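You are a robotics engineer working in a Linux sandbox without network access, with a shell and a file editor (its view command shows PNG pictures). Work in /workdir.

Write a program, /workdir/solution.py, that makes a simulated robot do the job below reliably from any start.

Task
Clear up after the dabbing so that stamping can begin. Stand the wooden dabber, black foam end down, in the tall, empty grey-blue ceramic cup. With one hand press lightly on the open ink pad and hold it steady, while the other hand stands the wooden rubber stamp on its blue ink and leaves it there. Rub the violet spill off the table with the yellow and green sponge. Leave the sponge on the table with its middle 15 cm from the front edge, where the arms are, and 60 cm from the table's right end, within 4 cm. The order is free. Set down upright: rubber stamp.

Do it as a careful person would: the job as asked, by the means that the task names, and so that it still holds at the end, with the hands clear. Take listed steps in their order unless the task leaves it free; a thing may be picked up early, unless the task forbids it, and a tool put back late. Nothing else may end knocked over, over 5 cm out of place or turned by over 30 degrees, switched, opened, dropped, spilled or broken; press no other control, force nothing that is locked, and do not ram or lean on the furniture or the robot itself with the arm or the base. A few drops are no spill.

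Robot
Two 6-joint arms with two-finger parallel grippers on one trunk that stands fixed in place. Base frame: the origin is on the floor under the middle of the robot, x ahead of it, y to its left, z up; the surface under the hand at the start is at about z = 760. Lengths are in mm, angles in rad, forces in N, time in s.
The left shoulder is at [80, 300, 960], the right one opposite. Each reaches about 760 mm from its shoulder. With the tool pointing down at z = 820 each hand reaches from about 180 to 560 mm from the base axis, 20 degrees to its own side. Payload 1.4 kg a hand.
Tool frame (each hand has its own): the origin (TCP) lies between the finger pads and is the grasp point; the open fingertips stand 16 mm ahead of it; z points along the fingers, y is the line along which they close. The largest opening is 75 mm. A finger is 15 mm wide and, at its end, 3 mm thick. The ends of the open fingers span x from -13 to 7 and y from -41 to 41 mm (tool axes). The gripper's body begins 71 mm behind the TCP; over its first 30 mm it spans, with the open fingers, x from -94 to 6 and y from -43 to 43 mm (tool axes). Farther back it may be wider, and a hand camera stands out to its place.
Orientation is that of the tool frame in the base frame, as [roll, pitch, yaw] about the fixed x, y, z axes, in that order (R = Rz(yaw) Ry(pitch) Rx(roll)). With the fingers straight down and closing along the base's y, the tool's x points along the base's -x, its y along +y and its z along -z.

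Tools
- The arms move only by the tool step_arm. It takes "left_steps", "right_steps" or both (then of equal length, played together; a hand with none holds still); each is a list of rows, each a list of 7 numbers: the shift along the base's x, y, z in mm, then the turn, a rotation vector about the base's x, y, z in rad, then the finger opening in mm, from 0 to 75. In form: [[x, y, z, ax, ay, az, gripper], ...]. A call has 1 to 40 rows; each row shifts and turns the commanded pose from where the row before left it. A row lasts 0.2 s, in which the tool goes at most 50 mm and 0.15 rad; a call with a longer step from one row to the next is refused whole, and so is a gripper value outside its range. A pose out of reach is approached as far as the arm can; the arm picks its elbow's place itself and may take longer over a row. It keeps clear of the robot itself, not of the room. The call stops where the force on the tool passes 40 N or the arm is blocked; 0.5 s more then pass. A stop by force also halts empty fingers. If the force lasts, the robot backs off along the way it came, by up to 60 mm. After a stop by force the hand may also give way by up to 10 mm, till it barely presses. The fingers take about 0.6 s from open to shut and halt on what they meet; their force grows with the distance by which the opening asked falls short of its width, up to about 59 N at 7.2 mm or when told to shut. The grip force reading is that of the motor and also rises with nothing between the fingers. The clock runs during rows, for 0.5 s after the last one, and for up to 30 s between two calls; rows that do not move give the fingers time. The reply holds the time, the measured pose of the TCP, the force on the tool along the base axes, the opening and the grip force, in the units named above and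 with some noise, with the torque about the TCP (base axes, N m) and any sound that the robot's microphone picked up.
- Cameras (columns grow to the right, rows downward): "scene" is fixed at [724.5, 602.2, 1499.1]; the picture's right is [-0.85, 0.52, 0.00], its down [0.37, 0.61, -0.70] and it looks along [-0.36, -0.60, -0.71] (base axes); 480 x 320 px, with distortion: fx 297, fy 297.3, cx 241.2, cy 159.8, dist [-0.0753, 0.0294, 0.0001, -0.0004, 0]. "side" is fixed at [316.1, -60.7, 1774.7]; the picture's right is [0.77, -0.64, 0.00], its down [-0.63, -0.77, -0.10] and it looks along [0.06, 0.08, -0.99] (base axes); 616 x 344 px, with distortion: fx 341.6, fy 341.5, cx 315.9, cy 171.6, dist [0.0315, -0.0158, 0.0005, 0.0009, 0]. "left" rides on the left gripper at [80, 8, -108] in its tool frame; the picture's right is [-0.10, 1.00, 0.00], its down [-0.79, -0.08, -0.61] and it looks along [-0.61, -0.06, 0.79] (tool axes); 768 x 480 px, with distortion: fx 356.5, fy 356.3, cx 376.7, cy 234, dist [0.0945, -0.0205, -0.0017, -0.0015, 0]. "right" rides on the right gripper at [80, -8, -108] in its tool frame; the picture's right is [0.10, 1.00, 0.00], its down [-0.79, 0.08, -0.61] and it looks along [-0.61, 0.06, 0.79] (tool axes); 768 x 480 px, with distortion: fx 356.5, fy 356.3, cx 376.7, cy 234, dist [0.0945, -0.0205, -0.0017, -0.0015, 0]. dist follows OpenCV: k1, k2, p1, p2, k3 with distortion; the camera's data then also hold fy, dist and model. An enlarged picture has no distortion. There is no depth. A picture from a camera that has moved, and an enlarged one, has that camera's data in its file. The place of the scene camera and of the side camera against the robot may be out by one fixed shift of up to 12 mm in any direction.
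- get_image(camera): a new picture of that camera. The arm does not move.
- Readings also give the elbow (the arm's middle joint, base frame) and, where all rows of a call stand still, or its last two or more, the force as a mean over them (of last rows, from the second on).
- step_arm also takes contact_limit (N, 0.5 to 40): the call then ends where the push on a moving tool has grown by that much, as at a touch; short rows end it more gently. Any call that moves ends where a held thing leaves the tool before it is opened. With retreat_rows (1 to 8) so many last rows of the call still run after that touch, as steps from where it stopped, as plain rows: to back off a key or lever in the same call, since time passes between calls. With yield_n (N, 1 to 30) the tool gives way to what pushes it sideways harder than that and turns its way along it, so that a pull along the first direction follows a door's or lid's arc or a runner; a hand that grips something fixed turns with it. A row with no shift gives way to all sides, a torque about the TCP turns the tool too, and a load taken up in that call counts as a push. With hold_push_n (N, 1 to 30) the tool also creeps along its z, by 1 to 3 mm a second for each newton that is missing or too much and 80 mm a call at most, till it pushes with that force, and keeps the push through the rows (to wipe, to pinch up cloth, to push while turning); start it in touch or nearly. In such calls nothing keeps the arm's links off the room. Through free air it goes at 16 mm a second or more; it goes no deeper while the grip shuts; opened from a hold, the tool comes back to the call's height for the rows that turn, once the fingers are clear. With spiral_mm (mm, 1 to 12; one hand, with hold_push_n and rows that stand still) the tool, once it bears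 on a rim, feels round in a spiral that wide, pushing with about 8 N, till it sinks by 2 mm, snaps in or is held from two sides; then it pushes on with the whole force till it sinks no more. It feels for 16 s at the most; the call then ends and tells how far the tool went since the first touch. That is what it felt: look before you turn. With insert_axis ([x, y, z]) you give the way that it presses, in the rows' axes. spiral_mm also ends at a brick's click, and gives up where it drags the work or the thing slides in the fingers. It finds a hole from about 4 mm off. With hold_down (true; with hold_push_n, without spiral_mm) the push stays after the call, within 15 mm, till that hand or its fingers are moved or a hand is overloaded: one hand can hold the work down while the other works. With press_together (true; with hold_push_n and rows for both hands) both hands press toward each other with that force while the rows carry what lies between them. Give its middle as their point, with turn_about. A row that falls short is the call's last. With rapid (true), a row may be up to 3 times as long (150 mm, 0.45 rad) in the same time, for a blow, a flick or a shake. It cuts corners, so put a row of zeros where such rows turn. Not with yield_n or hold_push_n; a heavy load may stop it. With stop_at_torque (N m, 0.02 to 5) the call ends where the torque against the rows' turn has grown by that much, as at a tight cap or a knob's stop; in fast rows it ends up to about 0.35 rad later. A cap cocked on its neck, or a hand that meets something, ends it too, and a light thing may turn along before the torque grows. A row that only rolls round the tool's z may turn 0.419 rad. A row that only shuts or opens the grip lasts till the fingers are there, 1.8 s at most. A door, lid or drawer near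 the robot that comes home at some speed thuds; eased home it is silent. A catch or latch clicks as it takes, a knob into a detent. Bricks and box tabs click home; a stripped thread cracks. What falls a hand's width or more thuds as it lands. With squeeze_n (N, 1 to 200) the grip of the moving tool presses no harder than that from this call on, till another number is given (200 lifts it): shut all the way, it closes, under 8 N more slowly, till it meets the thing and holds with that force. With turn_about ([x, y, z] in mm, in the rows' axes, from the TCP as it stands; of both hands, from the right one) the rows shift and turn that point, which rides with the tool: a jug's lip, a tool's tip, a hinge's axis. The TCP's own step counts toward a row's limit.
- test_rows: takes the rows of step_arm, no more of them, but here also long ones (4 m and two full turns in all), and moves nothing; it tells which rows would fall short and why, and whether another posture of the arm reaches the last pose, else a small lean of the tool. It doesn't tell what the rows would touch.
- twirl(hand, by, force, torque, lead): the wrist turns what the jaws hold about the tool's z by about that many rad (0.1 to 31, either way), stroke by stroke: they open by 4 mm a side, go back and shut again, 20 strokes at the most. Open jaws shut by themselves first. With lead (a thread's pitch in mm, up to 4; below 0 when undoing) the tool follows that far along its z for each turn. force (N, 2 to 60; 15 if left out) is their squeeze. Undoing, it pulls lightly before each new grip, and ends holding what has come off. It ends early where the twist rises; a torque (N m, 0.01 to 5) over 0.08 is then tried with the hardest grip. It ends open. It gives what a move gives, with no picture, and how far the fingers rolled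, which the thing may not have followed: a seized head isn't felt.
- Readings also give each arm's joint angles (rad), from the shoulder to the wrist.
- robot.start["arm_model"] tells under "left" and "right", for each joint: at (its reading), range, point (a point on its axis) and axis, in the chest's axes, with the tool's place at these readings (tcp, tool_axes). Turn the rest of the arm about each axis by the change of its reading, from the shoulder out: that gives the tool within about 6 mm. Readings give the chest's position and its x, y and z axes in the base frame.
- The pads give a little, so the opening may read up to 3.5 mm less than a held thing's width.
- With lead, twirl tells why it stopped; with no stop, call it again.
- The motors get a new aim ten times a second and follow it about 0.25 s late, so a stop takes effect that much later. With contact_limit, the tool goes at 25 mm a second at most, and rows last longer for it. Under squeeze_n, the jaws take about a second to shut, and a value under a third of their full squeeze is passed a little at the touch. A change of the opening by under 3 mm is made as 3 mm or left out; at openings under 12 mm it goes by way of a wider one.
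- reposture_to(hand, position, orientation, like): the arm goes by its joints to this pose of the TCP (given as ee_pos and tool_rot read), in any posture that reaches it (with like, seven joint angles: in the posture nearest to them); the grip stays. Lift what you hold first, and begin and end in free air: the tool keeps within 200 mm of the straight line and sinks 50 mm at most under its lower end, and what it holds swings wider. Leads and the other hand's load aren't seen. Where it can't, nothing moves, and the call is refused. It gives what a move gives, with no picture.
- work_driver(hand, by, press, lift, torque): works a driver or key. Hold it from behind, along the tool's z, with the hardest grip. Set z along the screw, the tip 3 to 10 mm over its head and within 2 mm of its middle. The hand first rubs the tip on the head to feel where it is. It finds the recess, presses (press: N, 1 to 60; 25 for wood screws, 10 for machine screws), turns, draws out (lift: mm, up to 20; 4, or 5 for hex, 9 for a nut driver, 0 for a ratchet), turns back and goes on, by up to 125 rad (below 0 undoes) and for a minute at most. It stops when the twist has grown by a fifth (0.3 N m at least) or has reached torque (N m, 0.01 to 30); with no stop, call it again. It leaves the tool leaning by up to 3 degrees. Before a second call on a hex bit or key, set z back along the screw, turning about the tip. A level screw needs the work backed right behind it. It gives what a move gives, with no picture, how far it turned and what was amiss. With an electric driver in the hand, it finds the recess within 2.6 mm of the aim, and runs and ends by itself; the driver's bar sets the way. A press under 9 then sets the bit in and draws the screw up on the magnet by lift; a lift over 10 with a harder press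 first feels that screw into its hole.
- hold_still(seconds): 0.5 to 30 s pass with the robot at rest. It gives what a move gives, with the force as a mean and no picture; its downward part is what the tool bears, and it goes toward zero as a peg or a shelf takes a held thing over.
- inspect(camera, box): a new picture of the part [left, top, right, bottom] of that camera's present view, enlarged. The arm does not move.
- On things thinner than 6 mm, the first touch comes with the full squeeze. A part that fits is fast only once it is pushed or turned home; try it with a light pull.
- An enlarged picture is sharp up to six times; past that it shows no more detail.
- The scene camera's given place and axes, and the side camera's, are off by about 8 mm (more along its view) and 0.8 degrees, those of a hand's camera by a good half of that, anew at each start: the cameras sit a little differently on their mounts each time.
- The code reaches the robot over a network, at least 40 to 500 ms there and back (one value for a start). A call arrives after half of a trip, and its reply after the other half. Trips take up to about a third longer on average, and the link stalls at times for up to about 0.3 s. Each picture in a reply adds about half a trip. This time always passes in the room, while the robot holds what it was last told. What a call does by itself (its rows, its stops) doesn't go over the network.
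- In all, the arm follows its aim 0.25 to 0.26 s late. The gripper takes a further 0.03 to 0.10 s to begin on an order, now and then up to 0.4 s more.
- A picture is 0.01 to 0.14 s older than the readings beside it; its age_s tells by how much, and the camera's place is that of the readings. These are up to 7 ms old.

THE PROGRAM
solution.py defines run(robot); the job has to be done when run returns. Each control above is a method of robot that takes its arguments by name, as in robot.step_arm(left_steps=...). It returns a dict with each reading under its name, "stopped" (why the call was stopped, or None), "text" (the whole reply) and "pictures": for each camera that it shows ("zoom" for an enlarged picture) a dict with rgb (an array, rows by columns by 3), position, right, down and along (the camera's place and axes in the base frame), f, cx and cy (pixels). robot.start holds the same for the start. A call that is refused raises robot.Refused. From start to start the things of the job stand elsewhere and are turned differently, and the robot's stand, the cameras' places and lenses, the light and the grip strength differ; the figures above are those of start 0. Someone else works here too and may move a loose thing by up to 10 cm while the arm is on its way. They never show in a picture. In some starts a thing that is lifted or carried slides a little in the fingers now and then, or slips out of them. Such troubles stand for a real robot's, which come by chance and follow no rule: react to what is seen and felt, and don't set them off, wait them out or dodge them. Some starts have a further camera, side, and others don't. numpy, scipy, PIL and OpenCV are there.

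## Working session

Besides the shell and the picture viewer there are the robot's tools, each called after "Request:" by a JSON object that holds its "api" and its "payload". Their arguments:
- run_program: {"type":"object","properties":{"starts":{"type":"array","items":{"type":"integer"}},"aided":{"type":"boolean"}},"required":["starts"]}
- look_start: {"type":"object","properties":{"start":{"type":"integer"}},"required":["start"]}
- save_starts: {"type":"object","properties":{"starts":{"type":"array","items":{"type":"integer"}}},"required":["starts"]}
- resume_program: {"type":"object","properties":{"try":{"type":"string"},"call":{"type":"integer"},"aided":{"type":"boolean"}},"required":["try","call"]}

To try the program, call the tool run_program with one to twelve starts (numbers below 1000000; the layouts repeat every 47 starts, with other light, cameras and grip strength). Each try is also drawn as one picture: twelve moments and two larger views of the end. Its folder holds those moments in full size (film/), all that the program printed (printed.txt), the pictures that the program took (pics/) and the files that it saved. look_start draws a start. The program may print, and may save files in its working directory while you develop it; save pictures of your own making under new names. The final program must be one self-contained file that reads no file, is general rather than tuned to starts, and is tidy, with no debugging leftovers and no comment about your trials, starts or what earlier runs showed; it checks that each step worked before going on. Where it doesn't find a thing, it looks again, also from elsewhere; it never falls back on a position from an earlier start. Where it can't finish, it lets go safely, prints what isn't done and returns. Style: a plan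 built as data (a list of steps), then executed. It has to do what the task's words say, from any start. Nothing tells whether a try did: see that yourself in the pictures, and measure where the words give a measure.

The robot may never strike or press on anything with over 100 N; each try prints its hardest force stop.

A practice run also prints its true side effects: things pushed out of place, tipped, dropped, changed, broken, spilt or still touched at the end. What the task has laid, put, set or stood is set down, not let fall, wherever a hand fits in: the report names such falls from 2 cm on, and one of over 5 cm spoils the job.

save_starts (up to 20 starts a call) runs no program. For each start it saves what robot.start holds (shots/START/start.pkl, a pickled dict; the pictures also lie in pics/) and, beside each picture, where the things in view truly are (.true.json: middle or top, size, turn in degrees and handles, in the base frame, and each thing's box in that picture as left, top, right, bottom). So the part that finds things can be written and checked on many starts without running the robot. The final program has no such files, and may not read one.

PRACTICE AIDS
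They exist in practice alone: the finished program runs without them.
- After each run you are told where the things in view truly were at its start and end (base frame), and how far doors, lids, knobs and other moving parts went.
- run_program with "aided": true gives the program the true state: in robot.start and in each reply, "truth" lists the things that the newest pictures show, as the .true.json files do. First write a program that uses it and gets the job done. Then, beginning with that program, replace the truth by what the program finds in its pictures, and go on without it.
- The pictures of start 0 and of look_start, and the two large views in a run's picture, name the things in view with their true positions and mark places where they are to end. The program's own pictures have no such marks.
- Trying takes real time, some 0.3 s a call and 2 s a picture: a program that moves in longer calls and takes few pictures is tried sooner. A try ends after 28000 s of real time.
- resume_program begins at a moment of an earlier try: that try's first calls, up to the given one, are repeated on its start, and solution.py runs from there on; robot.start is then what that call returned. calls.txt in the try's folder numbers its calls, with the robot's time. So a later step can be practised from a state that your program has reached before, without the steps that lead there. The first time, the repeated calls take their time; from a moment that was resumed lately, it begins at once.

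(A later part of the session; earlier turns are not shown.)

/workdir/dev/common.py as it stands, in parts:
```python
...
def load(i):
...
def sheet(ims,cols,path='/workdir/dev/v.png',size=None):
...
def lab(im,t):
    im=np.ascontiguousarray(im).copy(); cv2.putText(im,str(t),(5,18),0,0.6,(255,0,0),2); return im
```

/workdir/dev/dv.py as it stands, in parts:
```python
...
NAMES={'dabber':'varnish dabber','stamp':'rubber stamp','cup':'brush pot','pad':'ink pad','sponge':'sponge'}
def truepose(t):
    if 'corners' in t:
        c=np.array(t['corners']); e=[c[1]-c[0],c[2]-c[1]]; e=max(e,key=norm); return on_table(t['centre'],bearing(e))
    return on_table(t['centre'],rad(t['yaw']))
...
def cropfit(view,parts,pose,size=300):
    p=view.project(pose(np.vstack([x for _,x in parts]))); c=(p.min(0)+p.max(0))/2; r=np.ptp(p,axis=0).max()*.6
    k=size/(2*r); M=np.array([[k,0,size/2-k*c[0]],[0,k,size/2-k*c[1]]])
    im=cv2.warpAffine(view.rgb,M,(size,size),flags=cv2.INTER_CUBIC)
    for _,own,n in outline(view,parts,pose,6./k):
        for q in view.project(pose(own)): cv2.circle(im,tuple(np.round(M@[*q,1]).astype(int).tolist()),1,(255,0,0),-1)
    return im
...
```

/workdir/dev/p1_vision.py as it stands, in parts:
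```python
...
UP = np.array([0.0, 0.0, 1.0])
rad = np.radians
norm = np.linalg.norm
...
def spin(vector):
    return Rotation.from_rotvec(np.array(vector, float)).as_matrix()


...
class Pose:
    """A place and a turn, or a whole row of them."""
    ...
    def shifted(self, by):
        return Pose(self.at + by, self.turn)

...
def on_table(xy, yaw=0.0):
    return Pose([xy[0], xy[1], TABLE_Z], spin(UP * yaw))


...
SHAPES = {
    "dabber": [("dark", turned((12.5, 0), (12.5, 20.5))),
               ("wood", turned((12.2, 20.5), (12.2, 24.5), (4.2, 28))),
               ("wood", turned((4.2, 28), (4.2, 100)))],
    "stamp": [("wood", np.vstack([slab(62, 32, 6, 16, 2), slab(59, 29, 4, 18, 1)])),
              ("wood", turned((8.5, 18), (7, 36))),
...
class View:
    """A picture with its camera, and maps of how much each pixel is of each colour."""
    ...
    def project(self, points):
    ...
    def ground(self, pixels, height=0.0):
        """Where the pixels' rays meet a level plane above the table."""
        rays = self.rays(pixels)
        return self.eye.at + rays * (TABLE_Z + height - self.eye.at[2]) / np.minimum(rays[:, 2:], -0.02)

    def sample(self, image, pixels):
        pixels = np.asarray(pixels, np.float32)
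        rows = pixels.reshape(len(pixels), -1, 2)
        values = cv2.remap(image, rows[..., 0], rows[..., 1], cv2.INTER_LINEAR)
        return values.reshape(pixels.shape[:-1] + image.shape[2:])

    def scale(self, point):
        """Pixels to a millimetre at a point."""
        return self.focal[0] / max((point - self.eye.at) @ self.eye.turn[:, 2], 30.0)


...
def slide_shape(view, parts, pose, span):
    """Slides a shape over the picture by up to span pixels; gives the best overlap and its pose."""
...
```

```bash
cd /workdir; cat dev/p2_arm.py; cat dev/dv.py; cat dev/common.py; cat dev/kin.py; cat solution.py
```

```text
from p1_vision import *


# ---------------------------------------------------------------- the arms' kinematics

SIDE = {"left": 1.0, "right": -1.0}
OTHER = {"left": "right", "right": "left"}
UPPER_ARM, FOREARM, WRIST, HAND, TCP_OFFSET, ELBOW_OFFSET = 263.95, 252.2, 74.1, 166.1, 44.2, 0.2403
# Usable ranges of base yaw, shoulder, elbow, wrist pitch, wrist yaw and roll.
JOINT_LOW = np.array([-2.3, -1.2, 0.40, -1.5, -1.35, -2.02])
JOINT_HIGH = np.array([2.3, 2.0, 2.90, 1.5, 1.35, 2.02])


def aimed(heading, tilt, roll=0.0):
    """Tool turns whose z leans by tilt from straight down toward heading, then rolled about z."""
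    angles = np.stack(np.broadcast_arrays(heading, np.pi - np.asarray(tilt), roll), -1)
    return Rotation.from_euler("ZYZ", angles).as_matrix()


def arm_base(hand):
    return np.array([60.0, 300.0 * SIDE[hand], 960.0])


def joints_for(hand, tools):
    """Joint angles, elbow up, for a row of tool poses; a pose too far away gets a straight elbow."""
    x, z = tools.turn[:, :, 0], tools.turn[:, :, 2]
    wrist = tools.at - HAND * z - TCP_OFFSET * x - arm_base(hand)
    yaw = np.arctan2(wrist[:, 1], wrist[:, 0])
    across = level(yaw + np.pi / 2)
    pitch = np.arctan2((z * level(yaw)).sum(1), z[:, 2]) % (2 * np.pi)
    out = norm(wrist[:, :2], axis=1) - 20 - WRIST * np.sin(pitch)
    rise = wrist[:, 2] - WRIST * np.cos(pitch)
    bend = np.arccos(np.clip((out ** 2 + rise ** 2 - UPPER_ARM ** 2 - FOREARM ** 2)
                             / (2 * UPPER_ARM * FOREARM), -1, 1))
    shoulder = np.arctan2(out, rise) - np.arctan2(FOREARM * np.sin(bend), UPPER_ARM + FOREARM * np.cos(bend))
    elbow = bend + ELBOW_OFFSET
    unrolled = np.cos(pitch)[:, None] * level(yaw) - np.sin(pitch)[:, None] * UP
    roll = np.arctan2((x * np.cross(z, unrolled)).sum(1), (x * unrolled).sum(1))
    sideways = np.arcsin(np.clip((z * across).sum(1), -1, 1))
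    return np.column_stack([yaw, shoulder, elbow, pitch - shoulder - elbow, sideways, roll])


def links_for(hand, joints):
    """The tool poses, and the shoulder, elbow, wrist and wrist motor, for a row of joint angles."""
    yaw, shoulder, elbow, wrist, sideways, roll = joints.T
    ahead = level(yaw)

    def along(angle):
        return np.sin(angle)[:, None] * ahead + np.cos(angle)[:, None] * UP

    pitch = shoulder + elbow + wrist
    points = [arm_base(hand) + 20 * ahead]
    points.append(points[-1] + UPPER_ARM * along(shoulder))
    points.append(points[-1] + FOREARM * along(shoulder + elbow - ELBOW_OFFSET))
    centre = points[-1] + WRIST * along(pitch)
    unrolled = along(pitch + np.pi / 2)
    points.append(centre - 55 * unrolled)
    z = np.cos(sideways)[:, None] * along(pitch) + np.sin(sideways)[:, None] * level(yaw + np.pi / 2)
    x = np.cos(roll)[:, None] * unrolled + np.sin(roll)[:, None] * np.cross(z, unrolled)
    return Pose(centre + HAND * z + TCP_OFFSET * x, np.stack([x, np.cross(z, x), z], -1)), points


def joint_slack(joints):
    return np.minimum(joints - JOINT_LOW, JOINT_HIGH - joints).min(1)


# ---------------------------------------------------------------- keeping clear

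def gripper_balls(opening):
    """Balls (x, y, z, radius in the tool frame) that fill the gripper; the fingertips come first."""
    sections = [(13.5, (4.5, -3), 1.2, 2.5), (3, (3.5, -5, -13), 2, 3.5), (-12, (2, -12, -26), 4, 5),
                (-28, (-2, -20, -42), 7, 9), (-46, (-6, -30, -55, -78), 11, 13),
                (-62, (-8, -32, -56, -80), 13, 14)]
    balls = [(x, sign * (opening / 2 + out), z, radius)
             for z, xs, out, radius in sections for x in xs for sign in (-1, 1)]
    balls += [(x, y, -74, 17) for x in (-10, -44, -78) for y in (-27, 0, 27)]
    balls += [(-44, 0, z, 33) for z in (-105, -135, -170)] + [(-80, 0, -98, 20)]
    balls += [(x, 0, -116, 8) for x in (5, 25, 45, 62)] + [(85, 0, -114, 22)]
    return np.array(balls, float)


TIP_BALLS = 10


def arm_balls(hand, joints, opening):
    """The middles and radii of balls that fill an arm, for a row of joint angles."""
    tools, (shoulder, elbow, wrist, motor) = links_for(hand, joints)
    own = gripper_balls(opening)
    links = [motor, wrist, elbow, (shoulder + elbow) / 2] + [wrist + (elbow - wrist) * s for s in (0.25, 0.5, 0.75)]
    return (np.concatenate([tools(own[:, :3]), np.stack(links, 1)], 1),
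            np.append(own[:, 3], [42, 48, 50, 45, 45, 45, 45]))


def solids_of(parts):
    """Each part as a box with rounded upright edges: (middle, half sizes, corner radius)."""
    solids = []
    for _, points in parts:
        middle, half = (points.max(0) + points.min(0)) / 2, np.ptp(points, axis=0) / 2
        spare = norm(half[:2]) - norm((points - middle)[:, :2], axis=1).max()
        solids.append((middle, half, min(spare / (np.sqrt(2) - 1), half[:2].min())))
    return solids


SOLIDS = {name: solids_of(parts) for name, parts in SHAPES.items()}
SOLIDS["chest"] = [(np.array([0.0, 0.0, 440.0]), np.array([110.0, 390.0, 440.0]), 0.0),
                   (np.array([0.0, 0.0, 1300.0]), np.array([45.0, 45.0, 450.0]), 45.0)]


def distance_to(name, pose, points):
    """How far points lie from a thing."""
    local = (points - pose.at) @ pose.turn
    nearest = np.inf
    for middle, half, corner in SOLIDS[name]:
        off = np.abs(local - middle) - half
        flat = off[..., :2] + corner
        side = norm(np.maximum(flat, 0), axis=-1) + np.minimum(flat.max(-1), 0) - corner
        tall = off[..., 2]
        nearest = np.minimum(nearest, np.hypot(np.maximum(side, 0), np.maximum(tall, 0))
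                             + np.minimum(np.maximum(side, tall), 0))
    return nearest


def shape_points(name, count=60):
    points = np.vstack([points for _, points in SHAPES[name]])
    return points[np.linspace(0, len(points) - 1, count).astype(int)]


def ball_gap(middles, radii, others):
    """The gap between each set of balls in a row and one other set."""
    square = ((middles ** 2).sum(-1)[..., None] + (others[0] ** 2).sum(-1) - 2 * middles @ others[0].T)
    return (np.sqrt(np.maximum(square, 0)) - others[1] - radii[:, None]).min((1, 2))
from common import *
from p1_vision import *
NAMES={'dabber':'varnish dabber','stamp':'rubber stamp','cup':'brush pot','pad':'ink pad','sponge':'sponge'}
def truepose(t):
    if 'corners' in t:
        c=np.array(t['corners']); e=[c[1]-c[0],c[2]-c[1]]; e=max(e,key=norm); return on_table(t['centre'],bearing(e))
    return on_table(t['centre'],rad(t['yaw']))
def draw(view,parts,pose,im,col=(255,0,0),k=1):
    for c,own,n in outline(view,parts,pose,3./k):
        for p in view.project(pose(own)):
            cv2.circle(im,tuple(np.round((p+.5)*k-.5).astype(int).tolist()),0 if k==1 else 1,col,-1)
def cropfit(view,parts,pose,size=300):
    p=view.project(pose(np.vstack([x for _,x in parts]))); c=(p.min(0)+p.max(0))/2; r=np.ptp(p,axis=0).max()*.6
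    k=size/(2*r); M=np.array([[k,0,size/2-k*c[0]],[0,k,size/2-k*c[1]]])
    im=cv2.warpAffine(view.rgb,M,(size,size),flags=cv2.INTER_CUBIC)
    for _,own,n in outline(view,parts,pose,6./k):
        for q in view.project(pose(own)): cv2.circle(im,tuple(np.round(M@[*q,1]).astype(int).tolist()),1,(255,0,0),-1)
    return im
def tcp(r,h): return Pose(r[h+'_ee_pos'],Rotation.from_euler('xyz',r[h+'_tool_rot']).as_matrix())
def fingermask(view):
    d=(view.colour('dark')>.4).astype('u1'); d=cv2.morphologyEx(d,cv2.MORPH_OPEN,np.ones((3,3),'u1'))
    n,l=cv2.connectedComponents(d); m=(l==l[470,380]).astype('u1'); m[:175]=0
    view.open=1-cv2.dilate(m,np.ones((5,5),'u1')).astype('f4')
def handfit(view,parts,guess,T,yaws=(0,)):
    best=None
    for y in yaws:
        for s in (.85,1,1.15):
            g=Pose(view.eye.at+(guess.at-view.eye.at)*s,spin(UP*y)@guess.turn)
            c=slide_shape(view,parts,g,70)
            if best is None or c[0]>best[0]: best=c
    def prior(p):
        n=p.turn[:,2]
        return np.array([n[0]/.08,n[1]/.08,((T.at-p.at)@n-(T.at[2]-760))/10])
    p=fit_outline(view,parts,best[1],prior,(14,10,6,4,3,3))
    return p,best[0]
def handview(P,r,h,mount):
    v=View(P); H=tcp(r,h); v.eye=H*mount
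    hide(v,finger_parts(r[h+'_grip_width']),H); v.open[335:]=0
    return v,H
def worldfit(v,H,poses):
    """true pose of the tool from all things in view"""
    items=[n for n in poses if agreement(v,SHAPES[n],poses[n])[1]>.45 and (poses[n].at-v.eye.at)@v.eye.turn[:,2]>40]
    if len(items)<2: return None
    items.sort(key=lambda n:-norm(poses[n].at-v.eye.at))
    parts=[(c,poses[n](p)) for n in items for c,p in SHAPES[n]]
    def prior(p): return np.append(spin_between(np.eye(3),p.turn)/.08,(p(H.at)-H.at)/15)
    best=None
    for w in [np.zeros(3)]+[s*.05*e for e in np.eye(3) for s in(1,-1)]:
        g=Pose(H.at-spin(w)@H.at,spin(w))
        p=fit_outline(v,parts,g,prior,(30,20,14,8,5,3,3))
        a=np.mean([agreement(v,SHAPES[n],p*poses[n])[0] for n in items])
        if best is None or a>best[0]: best=(a,p)
        if a>.85: break
    return best[0],best[1].inverse()*H,items
import pickle, json, glob, os, numpy as np, cv2
def load(i):
    s=pickle.load(open(f'/workdir/shots/{i}/start.pkl','rb'))
    t=json.load(open(f'/workdir/shots/{i}/pics/000_scene.true.json'))['things']
    T={}
    for x in t:
        n=x['name']
        if n in T: n+='2'
        T[n]=x
    return s,T
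def sheet(ims,cols,path='/workdir/dev/v.png',size=None):
    ims=[i if size is None else cv2.resize(i,size,interpolation=cv2.INTER_AREA) for i in ims]
    h=max(i.shape[0] for i in ims); w=max(i.shape[1] for i in ims)
    rows=(len(ims)+cols-1)//cols
    out=np.zeros((rows*h,cols*w,3),np.uint8)
    for k,i in enumerate(ims):
        if i.ndim==2: i=np.dstack([i]*3)
        out[(k//cols)*h:(k//cols)*h+i.shape[0],(k%cols)*w:(k%cols)*w+i.shape[1]]=i
    cv2.imwrite(path,out[:,:,::-1])
def lab(im,t):
    im=np.ascontiguousarray(im).copy(); cv2.putText(im,str(t),(5,18),0,0.6,(255,0,0),2); return im
import numpy as np
from scipy.spatial.transform import Rotation as Rot
SIDE={'left':1.0,'right':-1.0}
L1,L2,L3,L4,OFF,BEND=263.95,252.2,74.1,166.1,44.2,0.2403
def tool_R(heading,tilt,roll=0.0):
    """tool z leans by tilt from straight down toward heading; roll about the tool's z"""
    c,s=np.cos(heading),np.sin(heading); ct,st=np.cos(tilt),np.sin(tilt)
    z=np.array([c*st,s*st,-ct]); x=np.array([-c*ct,-s*ct,-st]); y=np.cross(z,x)
    cr,sr=np.cos(roll),np.sin(roll)
    return np.column_stack([cr*x+sr*y,-sr*x+cr*y,z])
def ik(hand,p,R):
    w=p-L4*R[:,2]-OFF*R[:,0]
    base=np.array([60.0,300*SIDE[hand],960.0])
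    yaw=np.arctan2(w[1]-base[1],w[0]-base[0])
    e=np.array([np.cos(yaw),np.sin(yaw),0]); n=np.array([-e[1],e[0],0])
    z=R[:,2]
    b=np.arcsin(np.clip(z@n,-1,1))
    pitch=np.arctan2(z@e,z[2])%(2*np.pi)
    d=np.sin(pitch)*e+np.array([0,0,np.cos(pitch)])
    j5=w-L3*d; sh=base+20*e
    r,h=(j5-sh)@e,j5[2]-sh[2]; D=np.hypot(r,h)
    c=(D*D-L1*L1-L2*L2)/(2*L1*L2)
    if abs(c)>1: return None
    k=np.arccos(c)
    q2=np.arctan2(r,h)-np.arctan2(L2*np.sin(k),L1+L2*np.cos(k))
    q4=k+BEND; q5=pitch-q2-q4
    x0=np.cross(n,d); y0=np.cross(z,x0)
    roll=np.arctan2(R[:,0]@y0,R[:,0]@x0)
    return np.array([yaw,q2,q4,q5,b,roll])
LO=np.array([-2.5,-1.5,0.45,-1.5,-1.5,-2.03]); HI=np.array([2.5,2.0,3.0,1.5,1.5,2.03])
def ok(q): return q is not None and (q>LO).all() and (q<HI).all()
def pose(r,hand): return np.array(r[hand+'_ee_pos'],float),Rot.from_euler('xyz',r[hand+'_tool_rot']).as_matrix()
class Bot:
    def __init__(s,robot): s.robot=robot; s.r=robot.start; s.grip={'left':75,'right':75}; s.log=[]
    def go(s,hand,p,R,grip=None,speed=35,fix=1,**kw):
        for it in range(1+fix):
            p0,R0=pose(s.r,hand)
            d=np.array(p)-p0; w=Rot.from_matrix(R@R0.T).as_rotvec()
            n=int(max(1,np.ceil(np.linalg.norm(d)/speed),np.ceil(np.linalg.norm(w)/0.12)))
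            if grip is not None: s.grip[hand]=grip
            rows=[[*(d/n),*(w/n),s.grip[hand]]]*n
            while rows:
                s.r=s.robot.step_arm(**{hand+'_steps':[list(map(float,x)) for x in rows[:40]]},**kw); rows=rows[40:]
            if s.r['stopped']: print('STOP',s.r['stopped']); break
        return s.r
    def snap(s,tag,cam):
        r=s.robot.get_image(camera=cam); s.log.append((tag,{k:v for k,v in s.r.items() if k not in('pictures','text')},r['pictures'][cam],r.get('truth'))); return r['pictures'][cam]
    def zoom(s,tag,cam,c,half):
        P=s.robot.start['pictures'][cam]; d=np.array(c)-P['position']; z=d@P['along']
        u,v=P['cx']+P['f']*d@P['right']/z,P['cy']+P['f']*d@P['down']/z; k=P['f']*half/z
        H,W=P['rgb'].shape[:2]
        box=[max(0,u-k),max(0,v-k),min(W,u+k),min(H,v+k)]
        r=s.robot.inspect(camera=cam,box=[int(round(b)) for b in box]); s.log.append((tag,{k:v for k,v in s.r.items() if k not in('pictures','text')},r['pictures']['zoom'],r.get('truth'))); return r['pictures']['zoom']
import sys; sys.path.insert(0,'/workdir/dev')
from kin import *
import pickle
def run(robot):
    b=Bot(robot); D=np.radians; rng=np.random.default_rng(int(abs(robot.start['pictures']['scene']['position'][0])))
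    T={}
    for t in robot.start['truth']: T.setdefault(t['name'],t)
    names=['varnish dabber','rubber stamp','brush pot','ink pad','sponge']
    park={h:(np.array([260,330*SIDE[h],960.]),tool_R(0,0)) for h in SIDE}
    for h in SIDE:
        p,R=pose(b.r,h); b.go(h,[p[0],p[1],950],R,fix=0); b.go(h,*park[h],fix=0); b.snap('park',h)
    for cam in ('scene','side'):
        b.snap('whole',cam)
        for n in names: b.zoom(n,cam,T[n]['centre'],95)
    for h in SIDE:
        n=0
        while n<22:
            c=np.array(T[names[rng.integers(5)]]['centre'])
            base=np.array([60,300*SIDE[h]]); rad=np.arctan2(*(c[:2]-base)[::-1])
            R=tool_R(rad+rng.uniform(-.8,.8),D(rng.uniform(0,60)),rng.choice([0,0,rng.uniform(-1.6,1.6)]))
            p=c-R@np.array([35,0,rng.uniform(90,200)])
            cam=p+R@[80,0,-108]
            if p[2]<910 or cam[2]<910 or p[1]*SIDE[h]<-100 or p[0]<250: continue
            p0,R0=pose(b.r,h); w=Rot.from_matrix(R@R0.T).as_rotvec()
            good=True
            for s in np.linspace(0,1,10):
                Rs=Rot.from_rotvec(w*s).as_matrix()@R0; ps=p0+(p-p0)*s
                good&=ok(ik(h,ps,Rs)) and (ps+Rs@[80,0,-108])[2]>895 or s==0
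            if not good: continue
            b.go(h,p,R,fix=0); b.snap('view',h); n+=1
        b.go(h,*park[h],fix=0)
    pickle.dump(b.log,open('log.pkl','wb'))
```

View /workdir/start0/pics/000_scene.png

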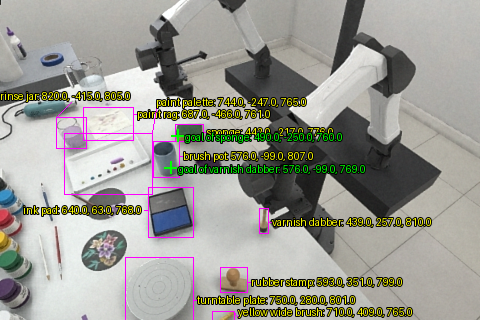

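View /workdir/start0/pics/000_side.png

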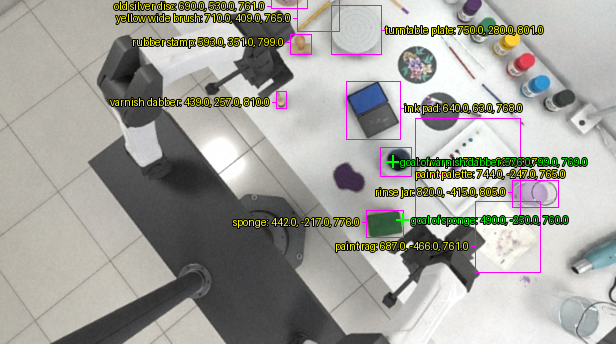

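```bash
cd /workdir; cat dev/t7.py; python3 -c "
import json
t=json.load(open('shots/0/pics/000_scene.true.json'))
for x in t['things']: print(x)
print([k for k in t])
"; ls runs runs/007_start1
```

```text
from dv import *
from p2_arm import *
s,T=load(0)
for h in SIDE:
    H=Pose.row([tcp(s,h)]); q=joints_for(h,H); print(q.round(3), links_for(h,q)[0].at, H.at, aimed(0,0).round(2).tolist())
import kin; print(np.abs(kin.tool_R(.3,.5,.7)-aimed(.3,.5,.7)).max())
def rate(hand,tools,opening,things,other=None):
    q=joints_for(hand,tools); sl=joint_slack(q); gap=np.full(len(q),-99.); ok=sl>0
    if ok.any():
        m,r=arm_balls(hand,q[ok],opening)
        g=(m[:,TIP_BALLS:,2]-r[TIP_BALLS:]-760).min(1)
        for n,p in things: g=np.minimum(g,(distance_to(n,p,m)-r).min(1))
        if other is not None: g=np.minimum(g,ball_gap(m,r,other))
        gap[ok]=g
    return sl,gap,q
th,hd=np.meshgrid(rad(np.arange(0,76,5)),rad(np.arange(-180,180,10)),indexing='ij')
for i in range(47):
    s,T=load(i); P={n:truepose(T[NAMES[n]]) for n in NAMES}
    out='%2d '%i
    for h in SIDE:
        R=aimed(hd.ravel(),th.ravel())
        def f(at,skip,g=35):
            sl,gap,q=rate(h,Pose(at,R),g,[(n,p) for n,p in P.items() if n not in skip]); return ((sl>.03)&(gap>12)).reshape(th.shape)
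        a=f(P['dabber'].at+88*UP,['dabber']).any(1); b=(f(P['cup'].at+97*UP,['dabber','cup'])&f(P['cup'].at+200*UP,['dabber'])).any(1)
        t=np.degrees(th[a&b,0]); out+=' %s:%-7s'%(h[0],'%d-%d'%(t.min(),t.max()) if len(t) else '--')
    pad=P['pad']; ink=pad([0,-36,14])
    for h in SIDE:
        G=Pose(62*UP,aimed(hd.ravel(),th.ravel()))
        sl,gap,_=rate(h,P['stamp']*G,55,[(n,p) for n,p in P.items() if n not in('stamp','dabber')]); pick=(sl>.03)&(gap>12)
        good=np.zeros(len(G),bool); any_=np.zeros(len(G),bool); best=None
        for k in(0,1):
            Y=Pose(ink,spin(UP*(pad.yaw+k*np.pi)))
            sl,gap,q=rate(h,Y*G,55,[('cup',P['cup'])]); sl2=joint_slack(joints_for(h,(Y*G).shifted(50*UP))); ok=(sl>.03)&(gap>12)&(sl2>0); good|=ok&pick; any_|=ok
        t=np.degrees(th.ravel()[good]); out+=' | st %s:%-7s'%(h[0],'%d-%d'%(t.min(),t.max()) if len(t) else ('relay' if any_.any() else '--'))
        o=OTHER[h]
        for nm,pts in (('lid',[(x,y,3) for x in(-35,0,35) for y in(25,40,55)]),('rim',[(x,y,16) for x in(-53,53) for y in(-70,-36,-5)]+[(0,-70,16)])):
            bg=-99
            for pt in pts:
                c=pad(pt); H,Th,Ro=np.meshgrid(bearing(c-arm_base(o))+rad([-40,-20,-10,0,10,20,40]),rad(np.arange(0,76,5)),rad(np.arange(-100,101,20)))
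                R=aimed(H.ravel(),Th.ravel(),Ro.ravel()); tools=Pose(c+3*UP-R@[1,0,14],R)
                sl,gap,_=rate(o,tools,0,[('cup',P['cup'])]); 
                if (sl>.03).any(): bg=max(bg,gap[sl>.03].max())
            out+=' %s %3d'%(nm,bg)
    print(out)
{'name': 'varnish dabber', 'centre': [439.0, 257.0, 810.0], 'size': [25.0, 25.0, 100.0], 'yaw': -12.0, 'tilt': 0, 'foot_top_z': [760.0, 860.0], 'box': [259, 208, 268, 233]}
{'name': 'brush pot', 'centre': [576.0, -99.0, 807.0], 'size': [70.0, 70.0, 95.0], 'yaw': 2.0, 'tilt': 0, 'foot_top_z': [760.0, 855.0], 'box': [153, 141, 179, 177]}
{'name': 'rubber stamp', 'centre': [593.0, 351.0, 799.0], 'size': [62.0, 32.0, 78.0], 'yaw': 142.0, 'tilt': 0, 'foot_top_z': [760.0, 838.0], 'handles': [[593.0, 351.0, 821.0]], 'box': [220, 267, 247, 292]}
{'name': 'ink pad', 'centre': [640.0, 63.0, 768.0], 'size': [110.0, 144.0, 16.0], 'yaw': 167.0, 'tilt': 0, 'foot_top_z': [760.0, 776.0], 'box': [148, 187, 193, 237]}
{'name': 'ink pad', 'top': [648.0, 98.0, 774.0], 'size': [96.0, 58.0], 'yaw': 167.0}
{'name': 'sponge', 'centre': [442.0, -217.0, 776.0], 'corners': [[496.0, -214.0, 763.0], [419.0, -168.0, 763.0], [388.0, -220.0, 777.0], [465.0, -266.0, 789.0]], 'top_z': 792.0, 'box': [175, 124, 203, 141]}
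{'name': 'craft table', 'top': [738.0, -50.0, 760.0], 'size': [1560.0, 760.0], 'yaw': -90.0}
{'name': 'paint rag', 'centre': [687.0, -466.0, 761.0], 'corners': [[767.0, -531.0, 767.0], [754.0, -386.0, 762.0], [606.0, -399.0, 761.0], [625.0, -546.0, 763.0]], 'top_z': 767.0, 'own_corners': [[606.0, -399.0, 761.0], [625.0, -546.0, 763.0], [767.0, -531.0, 767.0], [754.0, -386.0, 762.0]], 'lies_open': 1.0, 'box': [83, 107, 133, 140]}
{'name': 'yellow wide brush', 'centre': [710.0, 409.0, 765.0], 'size': [167.0, 21.0, 11.0], 'yaw': 3.0, 'tilt': 0, 'foot_top_z': [759.0, 771.0], 'box': [212, 311, 234, 325]}
{'name': 'turntable plate', 'centre': [750.0, 280.0, 801.0], 'handles': [[676.0, 280.0, 802.0]], 'moves': 'turns', 'axis': [0.0, 0.0, 1.0], 'pivot': [750.0, 280.0, 799.0], 'now': -0.0, 'shut_open': [0.0, 360.0], 'box': [125, 257, 193, 324]}
{'name': 'paint palette', 'centre': [744.0, -247.0, 765.0], 'size': [182.0, 260.0, 11.0], 'yaw': -89.0, 'tilt': 0, 'foot_top_z': [760.0, 771.0], 'box': [64, 133, 152, 194]}
{'name': 'painting turntable', 'centre': [750.0, 280.0, 776.0], 'size': [110.0, 110.0, 32.0], 'yaw': -90.0, 'tilt': 0, 'foot_top_z': [760.0, 792.0]}
{'name': 'old silver disc', 'centre': [690.0, 530.0, 761.0], 'size': [120.0, 120.0, 1.0], 'yaw': -78.0, 'tilt': 0, 'foot_top_z': [760.0, 761.0]}
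{'name': 'rinse jar', 'centre': [820.0, -415.0, 805.0], 'size': [74.0, 74.0, 90.0], 'yaw': -90.0, 'tilt': 0, 'foot_top_z': [760.0, 850.0], 'box': [56, 117, 86, 148]}
['time_s', 'things']
runs:
004_start0
005_start0
006_start0
007_start1
007_start31
007_start9

runs/007_start1:
calls.txt
film
film.png
log.pkl
pics
printed.txt
solution.py
```

```bash
cd /workdir/dev; cat > t8.py <<'EOF'
from dv import *
import sys
ims=[]
X,Y=np.meshgrid(np.arange(900,-200,-5.),np.arange(600,-1050,-5.),indexing='ij')
for i in map(int,sys.argv[1:]):
    s,T=load(i)
    for cam in('scene','side'):
        v=View(s['pictures'][cam]); p=v.project(np.stack([X,Y,X*0+760],-1))
        ims.append(lab(v.sample(v.rgb,p),'%d %s'%(i,cam)))
sheet(ims,4)
EOF
python3 t8.py 0 3 5 12 18 35 22 40 7 44
```

```text
(no output)
```

View /workdir/dev/v.png

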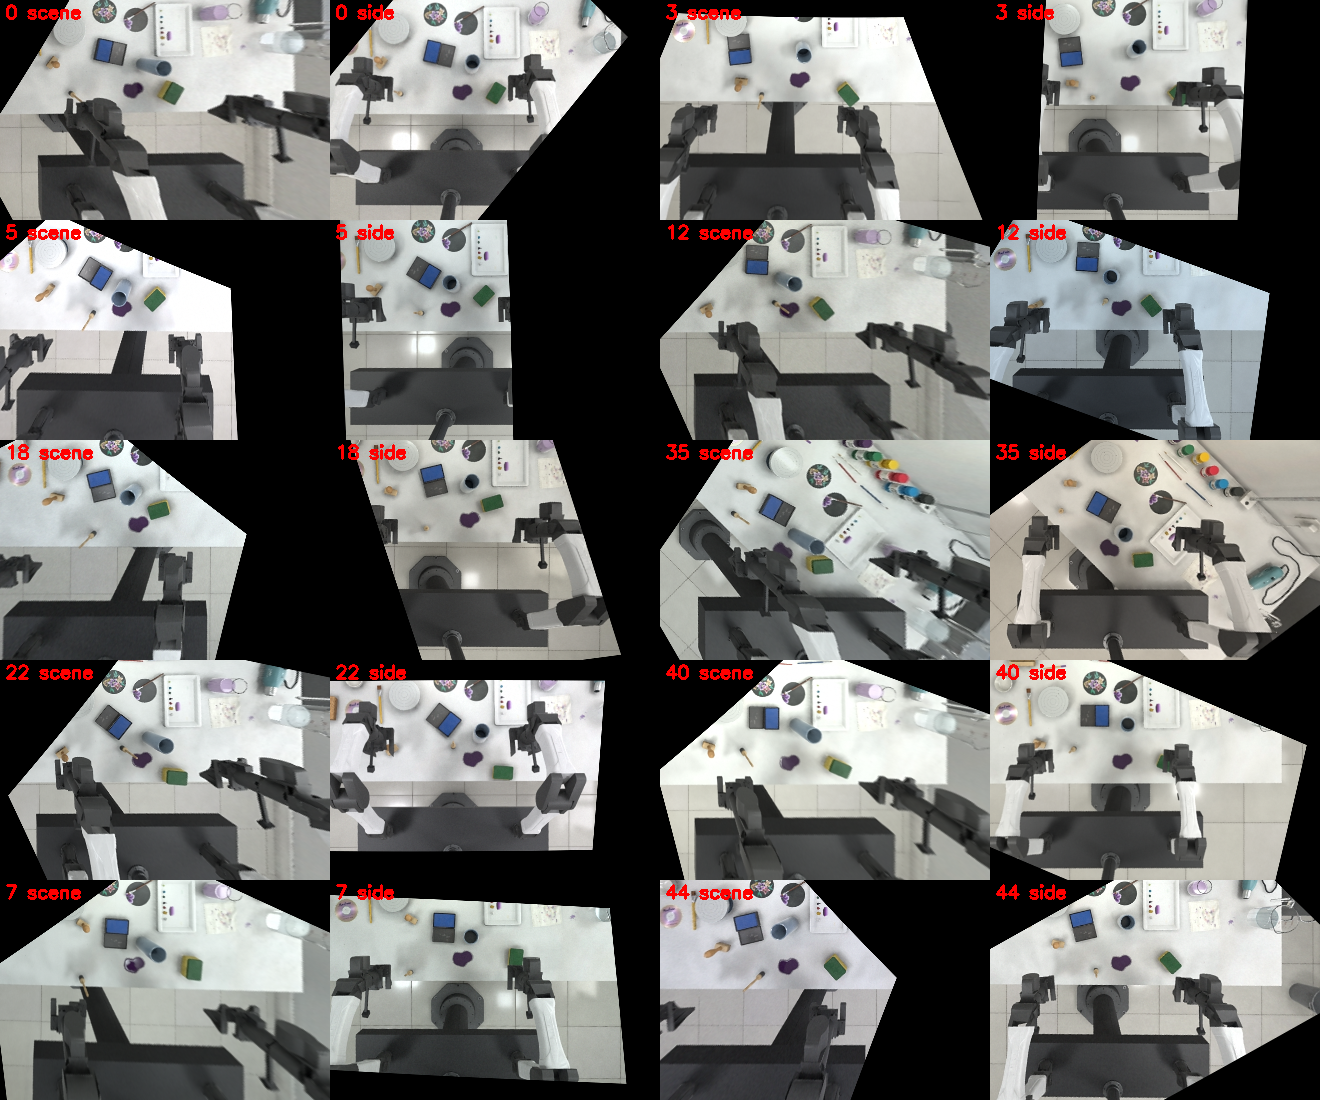

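```bash
cd /workdir/dev; cat > p3_find.py <<'EOF'
from p2_arm import *


# ---------------------------------------------------------------- finding things in a picture

def resting(name, turn):
    """The pose of a thing that lies on a level plane through the origin, turned so."""
    points = np.vstack([points for _, points in SHAPES[name]]) @ turn.T
    return Pose(-np.append((points.min(0) + points.max(0))[:2] / 2, points[:, 2].min()), turn)


# The ways in which each thing can rest, upright first, each with the turn after which it looks the same.
RESTS = {
    "dabber": [(Pose(np.zeros(3)), 0), (resting("dabber", spin([0, rad(96), 0])), 2 * np.pi)],
    "stamp": [(Pose(np.zeros(3)), np.pi), (resting("stamp", spin([rad(90), 0, 0])), 2 * np.pi),
              (resting("stamp", spin([0, rad(109), 0])), 2 * np.pi)],
    "cup": [(Pose(np.zeros(3)), 0)],
    "pad": [(Pose(np.zeros(3)), 2 * np.pi)],
    "sponge": [(Pose(np.zeros(3)), np.pi), (resting("sponge", spin([np.pi, 0, 0])), np.pi),
               (resting("sponge", spin([np.pi / 2, 0, 0])), 2 * np.pi)],
}
MIDDLE = {name: (np.vstack([p for _, p in parts]).min(0) + np.vstack([p for _, p in parts]).max(0)) / 2
          for name, parts in SHAPES.items()}


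def candidates(view, name, around, radius, rests, count):
    """The likeliest places of a thing on the table near a point: (overlap, pose, its upward axis)."""
    step = max(35.0, 0.13 * norm(view.eye.at - around))
    reach = np.arange(-(radius // step), radius // step + 1) * step
    seeds = np.array([around + [x, y, 0] for x in reach for y in reach if np.hypot(x, y) <= radius])
    pixels = view.project(seeds + 30 * UP)
    found = []
    for seed in seeds[((pixels > -25) & (pixels < view.size + 25)).all(1)]:
        for rest, period in rests:
            for yaw in np.arange(0, period + 0.01, rad(24)):
                score, pose = slide_shape(view, SHAPES[name], on_table(seed, yaw) * rest, 0.8 * step * view.scale(seed))
                middle = view.ground(view.project(pose(MIDDLE[name])), rest(MIDDLE[name])[2])[0]
                found.append((score, pose.shifted(middle - pose(MIDDLE[name])), rest.turn[2]))
    best = []
    for item in sorted(found, key=lambda item: -item[0]):
        if len(best) < count and all(norm(item[1](MIDDLE[name]) - other[1](MIDDLE[name])) > 30
                                     or item[2] @ other[2] < 0.9 for other in best):
            best.append(item)
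    return best
EOF
cat > t9.py <<'EOF'
from dv import *
from p3_find import *
import time
tt=0
for i in range(47):
    s,T=load(i); out='%2d'%i
    for cam in('scene','side'):
        v=View(s['pictures'][cam]); out+=' |'
        for n in NAMES:
            t0=time.time(); c=candidates(v,n,np.array([500,60,760.]),520,RESTS[n][:1],5); tt+=time.time()-t0
            P=truepose(T[NAMES[n]]); d=[norm(x[1].at-P.at) for x in c]; k=[j for j,x in enumerate(d) if x<45]
            out+=' %s '%n[:2]+('%d:%.2f/%.2f'%(k[0],c[k[0]][0],c[1 if k[0]==0 else 0][0]) if k else '-:    /%.2f'%c[0][0])
    print(out)
print(tt/94)
EOF
python3 t9.py
```

```text
 0 | da 0:0.55/0.40 st 0:0.78/0.21 cu 0:0.73/0.40 pa 0:0.84/0.57 sp 0:0.78/0.48 | da 1:0.34/0.37 st 0:0.73/0.20 cu 2:0.44/0.65 pa 0:0.90/0.57 sp 0:0.84/0.33
 1 | da 0:0.60/0.32 st 0:0.80/0.27 cu 0:0.76/0.74 pa 0:0.89/0.57 sp 0:0.85/0.28 | da 0:0.51/0.37 st 0:0.76/0.57 cu 1:0.50/0.65 pa 0:0.87/0.58 sp 0:0.85/0.44
 2 | da 0:0.47/0.32 st 0:0.78/0.32 cu 0:0.79/0.48 pa 0:0.82/0.60 sp 0:0.82/0.44 | da -:    /0.31 st 0:0.62/0.26 cu 2:0.38/0.66 pa 0:0.90/0.58 sp 0:0.85/0.26
 3 | da 0:0.52/0.33 st 0:0.70/0.28 cu 0:0.59/0.57 pa 0:0.76/0.62 sp 0:0.82/0.39 | da -:    /0.32 st 0:0.66/0.23 cu 1:0.50/0.64 pa 0:0.75/0.59 sp 0:0.34/0.22
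 4 | da 0:0.62/0.35 st 0:0.75/0.24 cu 0:0.56/0.51 pa 0:0.84/0.59 sp 0:0.86/0.32 | da 0:0.37/0.32 st 0:0.68/0.61 cu 2:0.34/0.75 pa 0:0.89/0.59 sp 0:0.88/0.23
 5 | da 0:0.56/0.34 st 0:0.74/0.30 cu 0:0.77/0.65 pa 0:0.77/0.58 sp 0:0.79/0.41 | da 0:0.45/0.34 st 0:0.76/0.46 cu 1:0.51/0.52 pa 0:0.83/0.64 sp 0:0.81/0.18
 6 | da 0:0.53/0.35 st 0:0.77/0.26 cu 1:0.55/0.57 pa 0:0.81/0.59 sp 0:0.84/0.39 | da 0:0.47/0.33 st -:    /0.57 cu 1:0.50/0.74 pa 0:0.83/0.59 sp 0:0.78/0.19
 7 | da 0:0.57/0.38 st 0:0.80/0.26 cu 0:0.64/0.55 pa 0:0.79/0.59 sp 0:0.83/0.17 | da 0:0.42/0.31 st 0:0.76/0.25 cu 2:0.18/0.62 pa 0:0.81/0.61 sp 0:0.78/0.24
 8 | da 0:0.58/0.38 st 0:0.79/0.20 cu 0:0.70/0.67 pa 0:0.77/0.59 sp 0:0.79/0.45 | da 1:0.31/0.32 st 0:0.76/0.22 cu 3:0.42/0.62 pa 0:0.82/0.58 sp 0:0.74/0.12
 9 | da 0:0.52/0.39 st 0:0.68/0.52 cu 0:0.62/0.45 pa 0:0.73/0.53 sp 0:0.80/0.45 | da 1:0.33/0.37 st 0:0.74/0.54 cu 1:0.50/0.54 pa 0:0.84/0.61 sp 0:0.80/0.43
10 | da 0:0.67/0.31 st 0:0.77/0.31 cu 0:0.75/0.39 pa 0:0.80/0.62 sp 0:0.77/0.38 | da 0:0.33/0.31 st 0:0.80/0.20 cu 1:0.52/0.76 pa 0:0.88/0.58 sp 0:0.79/0.26
11 | da 0:0.55/0.33 st 0:0.79/0.21 cu 1:0.59/0.71 pa 0:0.89/0.57 sp 0:0.81/0.40 | da 0:0.44/0.31 st 0:0.79/0.58 cu 3:0.44/0.56 pa 0:0.88/0.55 sp 0:0.81/0.16
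12 | da 0:0.53/0.36 st 0:0.78/0.18 cu 1:0.55/0.66 pa 0:0.84/0.60 sp 0:0.79/0.26 | da 0:0.51/0.40 st 1:0.54/0.60 cu 1:0.46/0.67 pa 0:0.87/0.59 sp 0:0.81/0.40
13 | da 0:0.51/0.36 st 0:0.78/0.22 cu 1:0.49/0.59 pa 0:0.88/0.58 sp 0:0.77/0.39 | da 3:0.31/0.36 st 0:0.77/0.53 cu 1:0.52/0.73 pa 0:0.88/0.59 sp 0:0.76/0.46
14 | da 0:0.64/0.37 st 0:0.75/0.40 cu 0:0.81/0.40 pa 0:0.87/0.58 sp 0:0.81/0.43 | da 0:0.41/0.36 st 0:0.72/0.20 cu 2:0.35/0.64 pa 0:0.88/0.56 sp 0:0.82/0.46
15 | da 0:0.61/0.35 st 0:0.74/0.36 cu 0:0.71/0.65 pa 0:0.84/0.59 sp 0:0.75/0.31 | da -:    /0.38 st 0:0.42/0.16 cu 2:0.41/0.65 pa 0:0.87/0.55 sp 0:0.50/0.17
16 | da 0:0.55/0.36 st 0:0.75/0.30 cu 0:0.54/0.47 pa 0:0.88/0.60 sp 0:0.82/0.21 | da 3:0.30/0.35 st 0:0.68/0.18 cu 1:0.47/0.69 pa 0:0.87/0.59 sp 0:0.82/0.21
17 | da 0:0.53/0.35 st 0:0.75/0.34 cu 0:0.64/0.61 pa 0:0.79/0.62 sp 0:0.81/0.38 | da -:    /0.33 st 0:0.71/0.28 cu 3:0.41/0.69 pa 0:0.77/0.61 sp 0:0.73/0.27
18 | da 0:0.58/0.42 st 0:0.76/0.51 cu 1:0.65/0.75 pa 0:0.79/0.58 sp 0:0.83/0.29 | da 1:0.31/0.32 st 0:0.79/0.37 cu 2:0.51/0.59 pa 0:0.84/0.58 sp 0:0.79/0.46
19 | da 0:0.52/0.35 st 0:0.69/0.25 cu 1:0.48/0.68 pa 0:0.88/0.57 sp 0:0.81/0.27 | da -:    /0.47 st 3:0.25/0.52 cu 1:0.55/0.61 pa 0:0.87/0.56 sp 0:0.78/0.19
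20 | da 4:0.33/0.38 st 0:0.72/0.29 cu 1:0.64/0.68 pa 0:0.76/0.53 sp 0:0.80/0.41 | da 2:0.31/0.31 st 0:0.77/0.28 cu 1:0.47/0.69 pa 0:0.81/0.58 sp 0:0.42/0.31
21 | da 0:0.58/0.37 st 0:0.77/0.19 cu 0:0.78/0.48 pa 0:0.86/0.61 sp 0:0.60/0.32 | da 0:0.44/0.37 st 0:0.74/0.47 cu 1:0.45/0.46 pa 0:0.90/0.61 sp 0:0.86/0.34
22 | da 0:0.59/0.38 st 0:0.73/0.19 cu 0:0.68/0.41 pa 0:0.79/0.58 sp 0:0.83/0.33 | da 0:0.44/0.37 st 2:0.36/0.54 cu 1:0.41/0.67 pa 0:0.82/0.61 sp 0:0.77/0.11
23 | da -:    /0.34 st 0:0.72/0.59 cu 0:0.73/0.48 pa 0:0.77/0.53 sp 0:0.81/0.48 | da 0:0.46/0.31 st 0:0.74/0.22 cu 1:0.38/0.64 pa 0:0.82/0.55 sp 0:0.79/0.25
24 | da 0:0.69/0.36 st 0:0.77/0.55 cu 0:0.80/0.44 pa 0:0.85/0.58 sp 0:0.80/0.39 | da -:    /0.32 st 0:0.75/0.22 cu 2:0.43/0.72 pa 0:0.85/0.58 sp 0:0.81/0.43
25 | da 0:0.57/0.36 st 0:0.71/0.29 cu 0:0.65/0.58 pa 0:0.91/0.60 sp 0:0.84/0.33 | da 0:0.43/0.35 st 0:0.75/0.24 cu 1:0.46/0.81 pa 0:0.90/0.59 sp 0:0.83/0.39
26 | da 0:0.62/0.45 st 0:0.73/0.49 cu 0:0.62/0.38 pa 0:0.88/0.61 sp 0:0.84/0.23 | da 2:0.37/0.38 st 0:0.62/0.58 cu 1:0.52/0.67 pa 0:0.79/0.58 sp 0:0.84/0.17
27 | da 0:0.59/0.39 st 0:0.79/0.45 cu 0:0.73/0.44 pa 0:0.82/0.62 sp 0:0.88/0.39 | da 0:0.47/0.40 st 0:0.73/0.44 cu 1:0.57/0.64 pa 0:0.91/0.58 sp 0:0.88/0.43
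28 | da 0:0.65/0.35 st 0:0.72/0.55 cu 0:0.68/0.63 pa 0:0.67/0.54 sp 0:0.81/0.33 | da 0:0.45/0.37 st 0:0.72/0.60 cu 0:0.53/0.51 pa 0:0.83/0.56 sp 0:0.83/0.41
29 | da 0:0.63/0.34 st 0:0.72/0.40 cu 0:0.82/0.24 pa 0:0.82/0.61 sp 0:0.86/0.33 | da 0:0.39/0.35 st 0:0.71/0.21 cu 2:0.47/0.65 pa 0:0.89/0.58 sp 0:0.87/0.40
30 | da 0:0.66/0.34 st 0:0.76/0.40 cu 0:0.68/0.38 pa 0:0.82/0.59 sp 0:0.82/0.34 | da 0:0.41/0.35 st 0:0.64/0.36 cu 1:0.46/0.74 pa 0:0.86/0.61 sp 0:0.80/0.18
31 | da 0:0.50/0.35 st 0:0.75/0.52 cu 1:0.57/0.78 pa 0:0.80/0.61 sp 0:0.83/0.16 | da 0:0.43/0.33 st 0:0.73/0.18 cu 1:0.27/0.66 pa 0:0.89/0.57 sp 0:0.87/0.22
32 | da 0:0.50/0.33 st 0:0.69/0.25 cu 1:0.58/0.60 pa 0:0.86/0.59 sp 0:0.82/0.23 | da 0:0.34/0.33 st 0:0.70/0.27 cu 1:0.46/0.65 pa 0:0.87/0.59 sp 0:0.83/0.33
33 | da 0:0.48/0.36 st 0:0.67/0.53 cu 0:0.66/0.62 pa 0:0.73/0.58 sp 0:0.84/0.33 | da 0:0.40/0.34 st 0:0.75/0.57 cu 2:0.27/0.67 pa 0:0.80/0.60 sp 0:0.81/0.10
34 | da 0:0.68/0.37 st 0:0.78/0.47 cu 0:0.64/0.50 pa 0:0.70/0.60 sp 0:0.77/0.29 | da 0:0.36/0.32 st 0:0.80/0.21 cu 1:0.47/0.60 pa 0:0.79/0.61 sp 0:0.80/0.30
35 | da 0:0.64/0.36 st 0:0.75/0.51 cu 0:0.74/0.43 pa 0:0.81/0.60 sp 0:0.81/0.40 | da 3:0.31/0.35 st 0:0.72/0.29 cu 1:0.45/0.65 pa 0:0.84/0.60 sp 0:0.88/0.46
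36 | da 0:0.53/0.37 st 0:0.73/0.25 cu 1:0.54/0.60 pa 0:0.83/0.61 sp 0:0.85/0.32 | da 0:0.41/0.31 st 0:0.71/0.54 cu 1:0.56/0.83 pa 0:0.80/0.61 sp 0:0.89/0.46
37 | da 0:0.60/0.32 st 0:0.84/0.29 cu 0:0.74/0.50 pa 0:0.79/0.56 sp 1:0.29/0.77 | da 0:0.42/0.40 st 0:0.74/0.49 cu 1:0.59/0.70 pa 0:0.89/0.57 sp 0:0.86/0.36
38 | da 0:0.62/0.36 st 0:0.78/0.26 cu 0:0.70/0.56 pa 0:0.76/0.60 sp 0:0.78/0.30 | da 0:0.34/0.33 st 0:0.80/0.57 cu 2:0.46/0.64 pa 0:0.80/0.61 sp 0:0.69/0.43
39 | da 0:0.56/0.35 st 0:0.70/0.53 cu 0:0.61/0.56 pa 0:0.88/0.56 sp 0:0.57/0.11 | da 3:0.27/0.40 st 0:0.52/0.18 cu 3:0.41/0.66 pa 0:0.91/0.58 sp 0:0.52/0.26
40 | da 0:0.60/0.34 st 0:0.81/0.28 cu 0:0.75/0.45 pa 0:0.88/0.58 sp 0:0.79/0.22 | da 2:0.35/0.46 st 0:0.63/0.56 cu 1:0.34/0.66 pa 0:0.90/0.52 sp 0:0.31/0.25
41 | da 0:0.55/0.35 st 0:0.75/0.27 cu 1:0.46/0.47 pa 0:0.88/0.58 sp 0:0.79/0.41 | da 0:0.36/0.34 st 0:0.62/0.18 cu 2:0.30/0.67 pa 0:0.90/0.57 sp 0:0.80/0.16
42 | da 0:0.45/0.36 st 0:0.72/0.60 cu 0:0.78/0.30 pa 0:0.76/0.63 sp 0:0.82/0.45 | da 3:0.32/0.35 st 0:0.69/0.20 cu 1:0.41/0.79 pa 0:0.77/0.63 sp 0:0.86/0.26
43 | da 0:0.52/0.35 st 0:0.67/0.51 cu 1:0.41/0.56 pa 0:0.74/0.70 sp 0:0.82/0.49 | da 0:0.41/0.35 st 0:0.75/0.53 cu 1:0.48/0.73 pa 0:0.78/0.60 sp 0:0.81/0.18
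44 | da 0:0.67/0.42 st 0:0.76/0.40 cu 0:0.73/0.60 pa 0:0.86/0.60 sp 0:0.83/0.37 | da 0:0.47/0.30 st 0:0.78/0.21 cu 1:0.39/0.65 pa 0:0.86/0.60 sp 0:0.83/0.26
45 | da 0:0.62/0.34 st 0:0.75/0.31 cu 0:0.70/0.53 pa 0:0.81/0.62 sp 0:0.79/0.31 | da -:    /0.38 st 0:0.76/0.22 cu 2:0.39/0.59 pa 0:0.82/0.62 sp 0:0.79/0.23
46 | da 0:0.60/0.32 st 0:0.74/0.40 cu 0:0.76/0.37 pa 0:0.79/0.58 sp 0:0.85/0.42 | da 0:0.47/0.33 st 0:0.74/0.24 cu 1:0.42/0.63 pa 0:0.81/0.60 sp 0:0.88/0.13
1.0460478422489572
```

```bash
cd /workdir/dev; cat > t10.py <<'EOF'
from dv import *
from p3_find import *
A=[];B=[];ims=[]
for i in range(47):
    s,T=load(i)
    for cam in('scene','side'):
        v=View(s['pictures'][cam])
        for n,L,k in(('cup',A,0),('pad',B,2)):
            P=truepose(T[NAMES[n]]); sc,P=slide_shape(v,SHAPES[n],P,6)
            m=np.zeros(v.open.shape,'u1'); cv2.fillConvexPoly(m,cv2.convexHull(v.project(P(SHAPES[n][k][1])).astype('i4')),1); m=cv2.erode(m,np.ones((3,3),'u1'))>0
            L.append(np.r_[np.percentile(v.chroma[m],[10,50,90]),np.percentile(v.hue[m],[10,50,90])])
        if cam=='scene' and i in(37,11,18,31,19,12,13):
            for n in ('cup','sponge')[i==37:][:1]:
                for c in candidates(v,n,np.array([500,60,760.]),520,RESTS[n][:1],2): ims.append(lab(cropfit(v,SHAPES[n],c[1],200),'%d %.2f'%(i,c[0]))); print(i,c[1].at.round())
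for L in(A,B): print(np.percentile(L,[0,10,50,90,100],axis=0).round(2))
sheet(ims,7)
print(load(37)[1]['sponge'])
EOF
python3 t10.py
```

```text
11 [656.  66. 760.]
11 [657. -42. 760.]
12 [681. 145. 760.]
12 [611.  -9. 760.]
13 [612. 115. 760.]
13 [647. -30. 760.]
18 [722.  74. 760.]
18 [650. -71. 760.]
19 [646.  64. 760.]
19 [736. -80. 760.]
31 [549.  94. 760.]
31 [590. -69. 760.]
37 [ 446. -150.  760.]
37 [ 449. -188.  760.]
[[2.0000e-02 7.0000e-02 1.7000e-01 1.0885e+02 1.3364e+02 1.3661e+02]
 [3.0000e-02 1.1000e-01 2.0000e-01 1.2771e+02 1.3477e+02 1.3897e+02]
 [4.0000e-02 1.3000e-01 2.3000e-01 1.3183e+02 1.3675e+02 1.4260e+02]
 [7.0000e-02 1.7000e-01 2.9000e-01 1.3497e+02 1.4062e+02 1.4874e+02]
 [9.0000e-02 2.1000e-01 3.4000e-01 1.3775e+02 1.4242e+02 1.6446e+02]]
[[  0.19   0.4    0.47 116.88 119.08 120.72]
 [  0.44   0.52   0.55 119.35 122.16 124.28]
 [  0.56   0.65   0.69 124.48 127.52 129.95]
 [  0.59   0.67   0.71 125.48 128.42 130.84]
 [  0.62   0.68   0.73 126.68 129.25 137.59]]
{'name': 'sponge', 'centre': [422.0, -188.0, 776.0], 'corners': [[465.0, -155.0, 763.0], [408.0, -136.0, 777.0], [379.0, -221.0, 789.0], [436.0, -240.0, 763.0]], 'top_z': 792.0, 'box': [190, 151, 221, 180]}
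```

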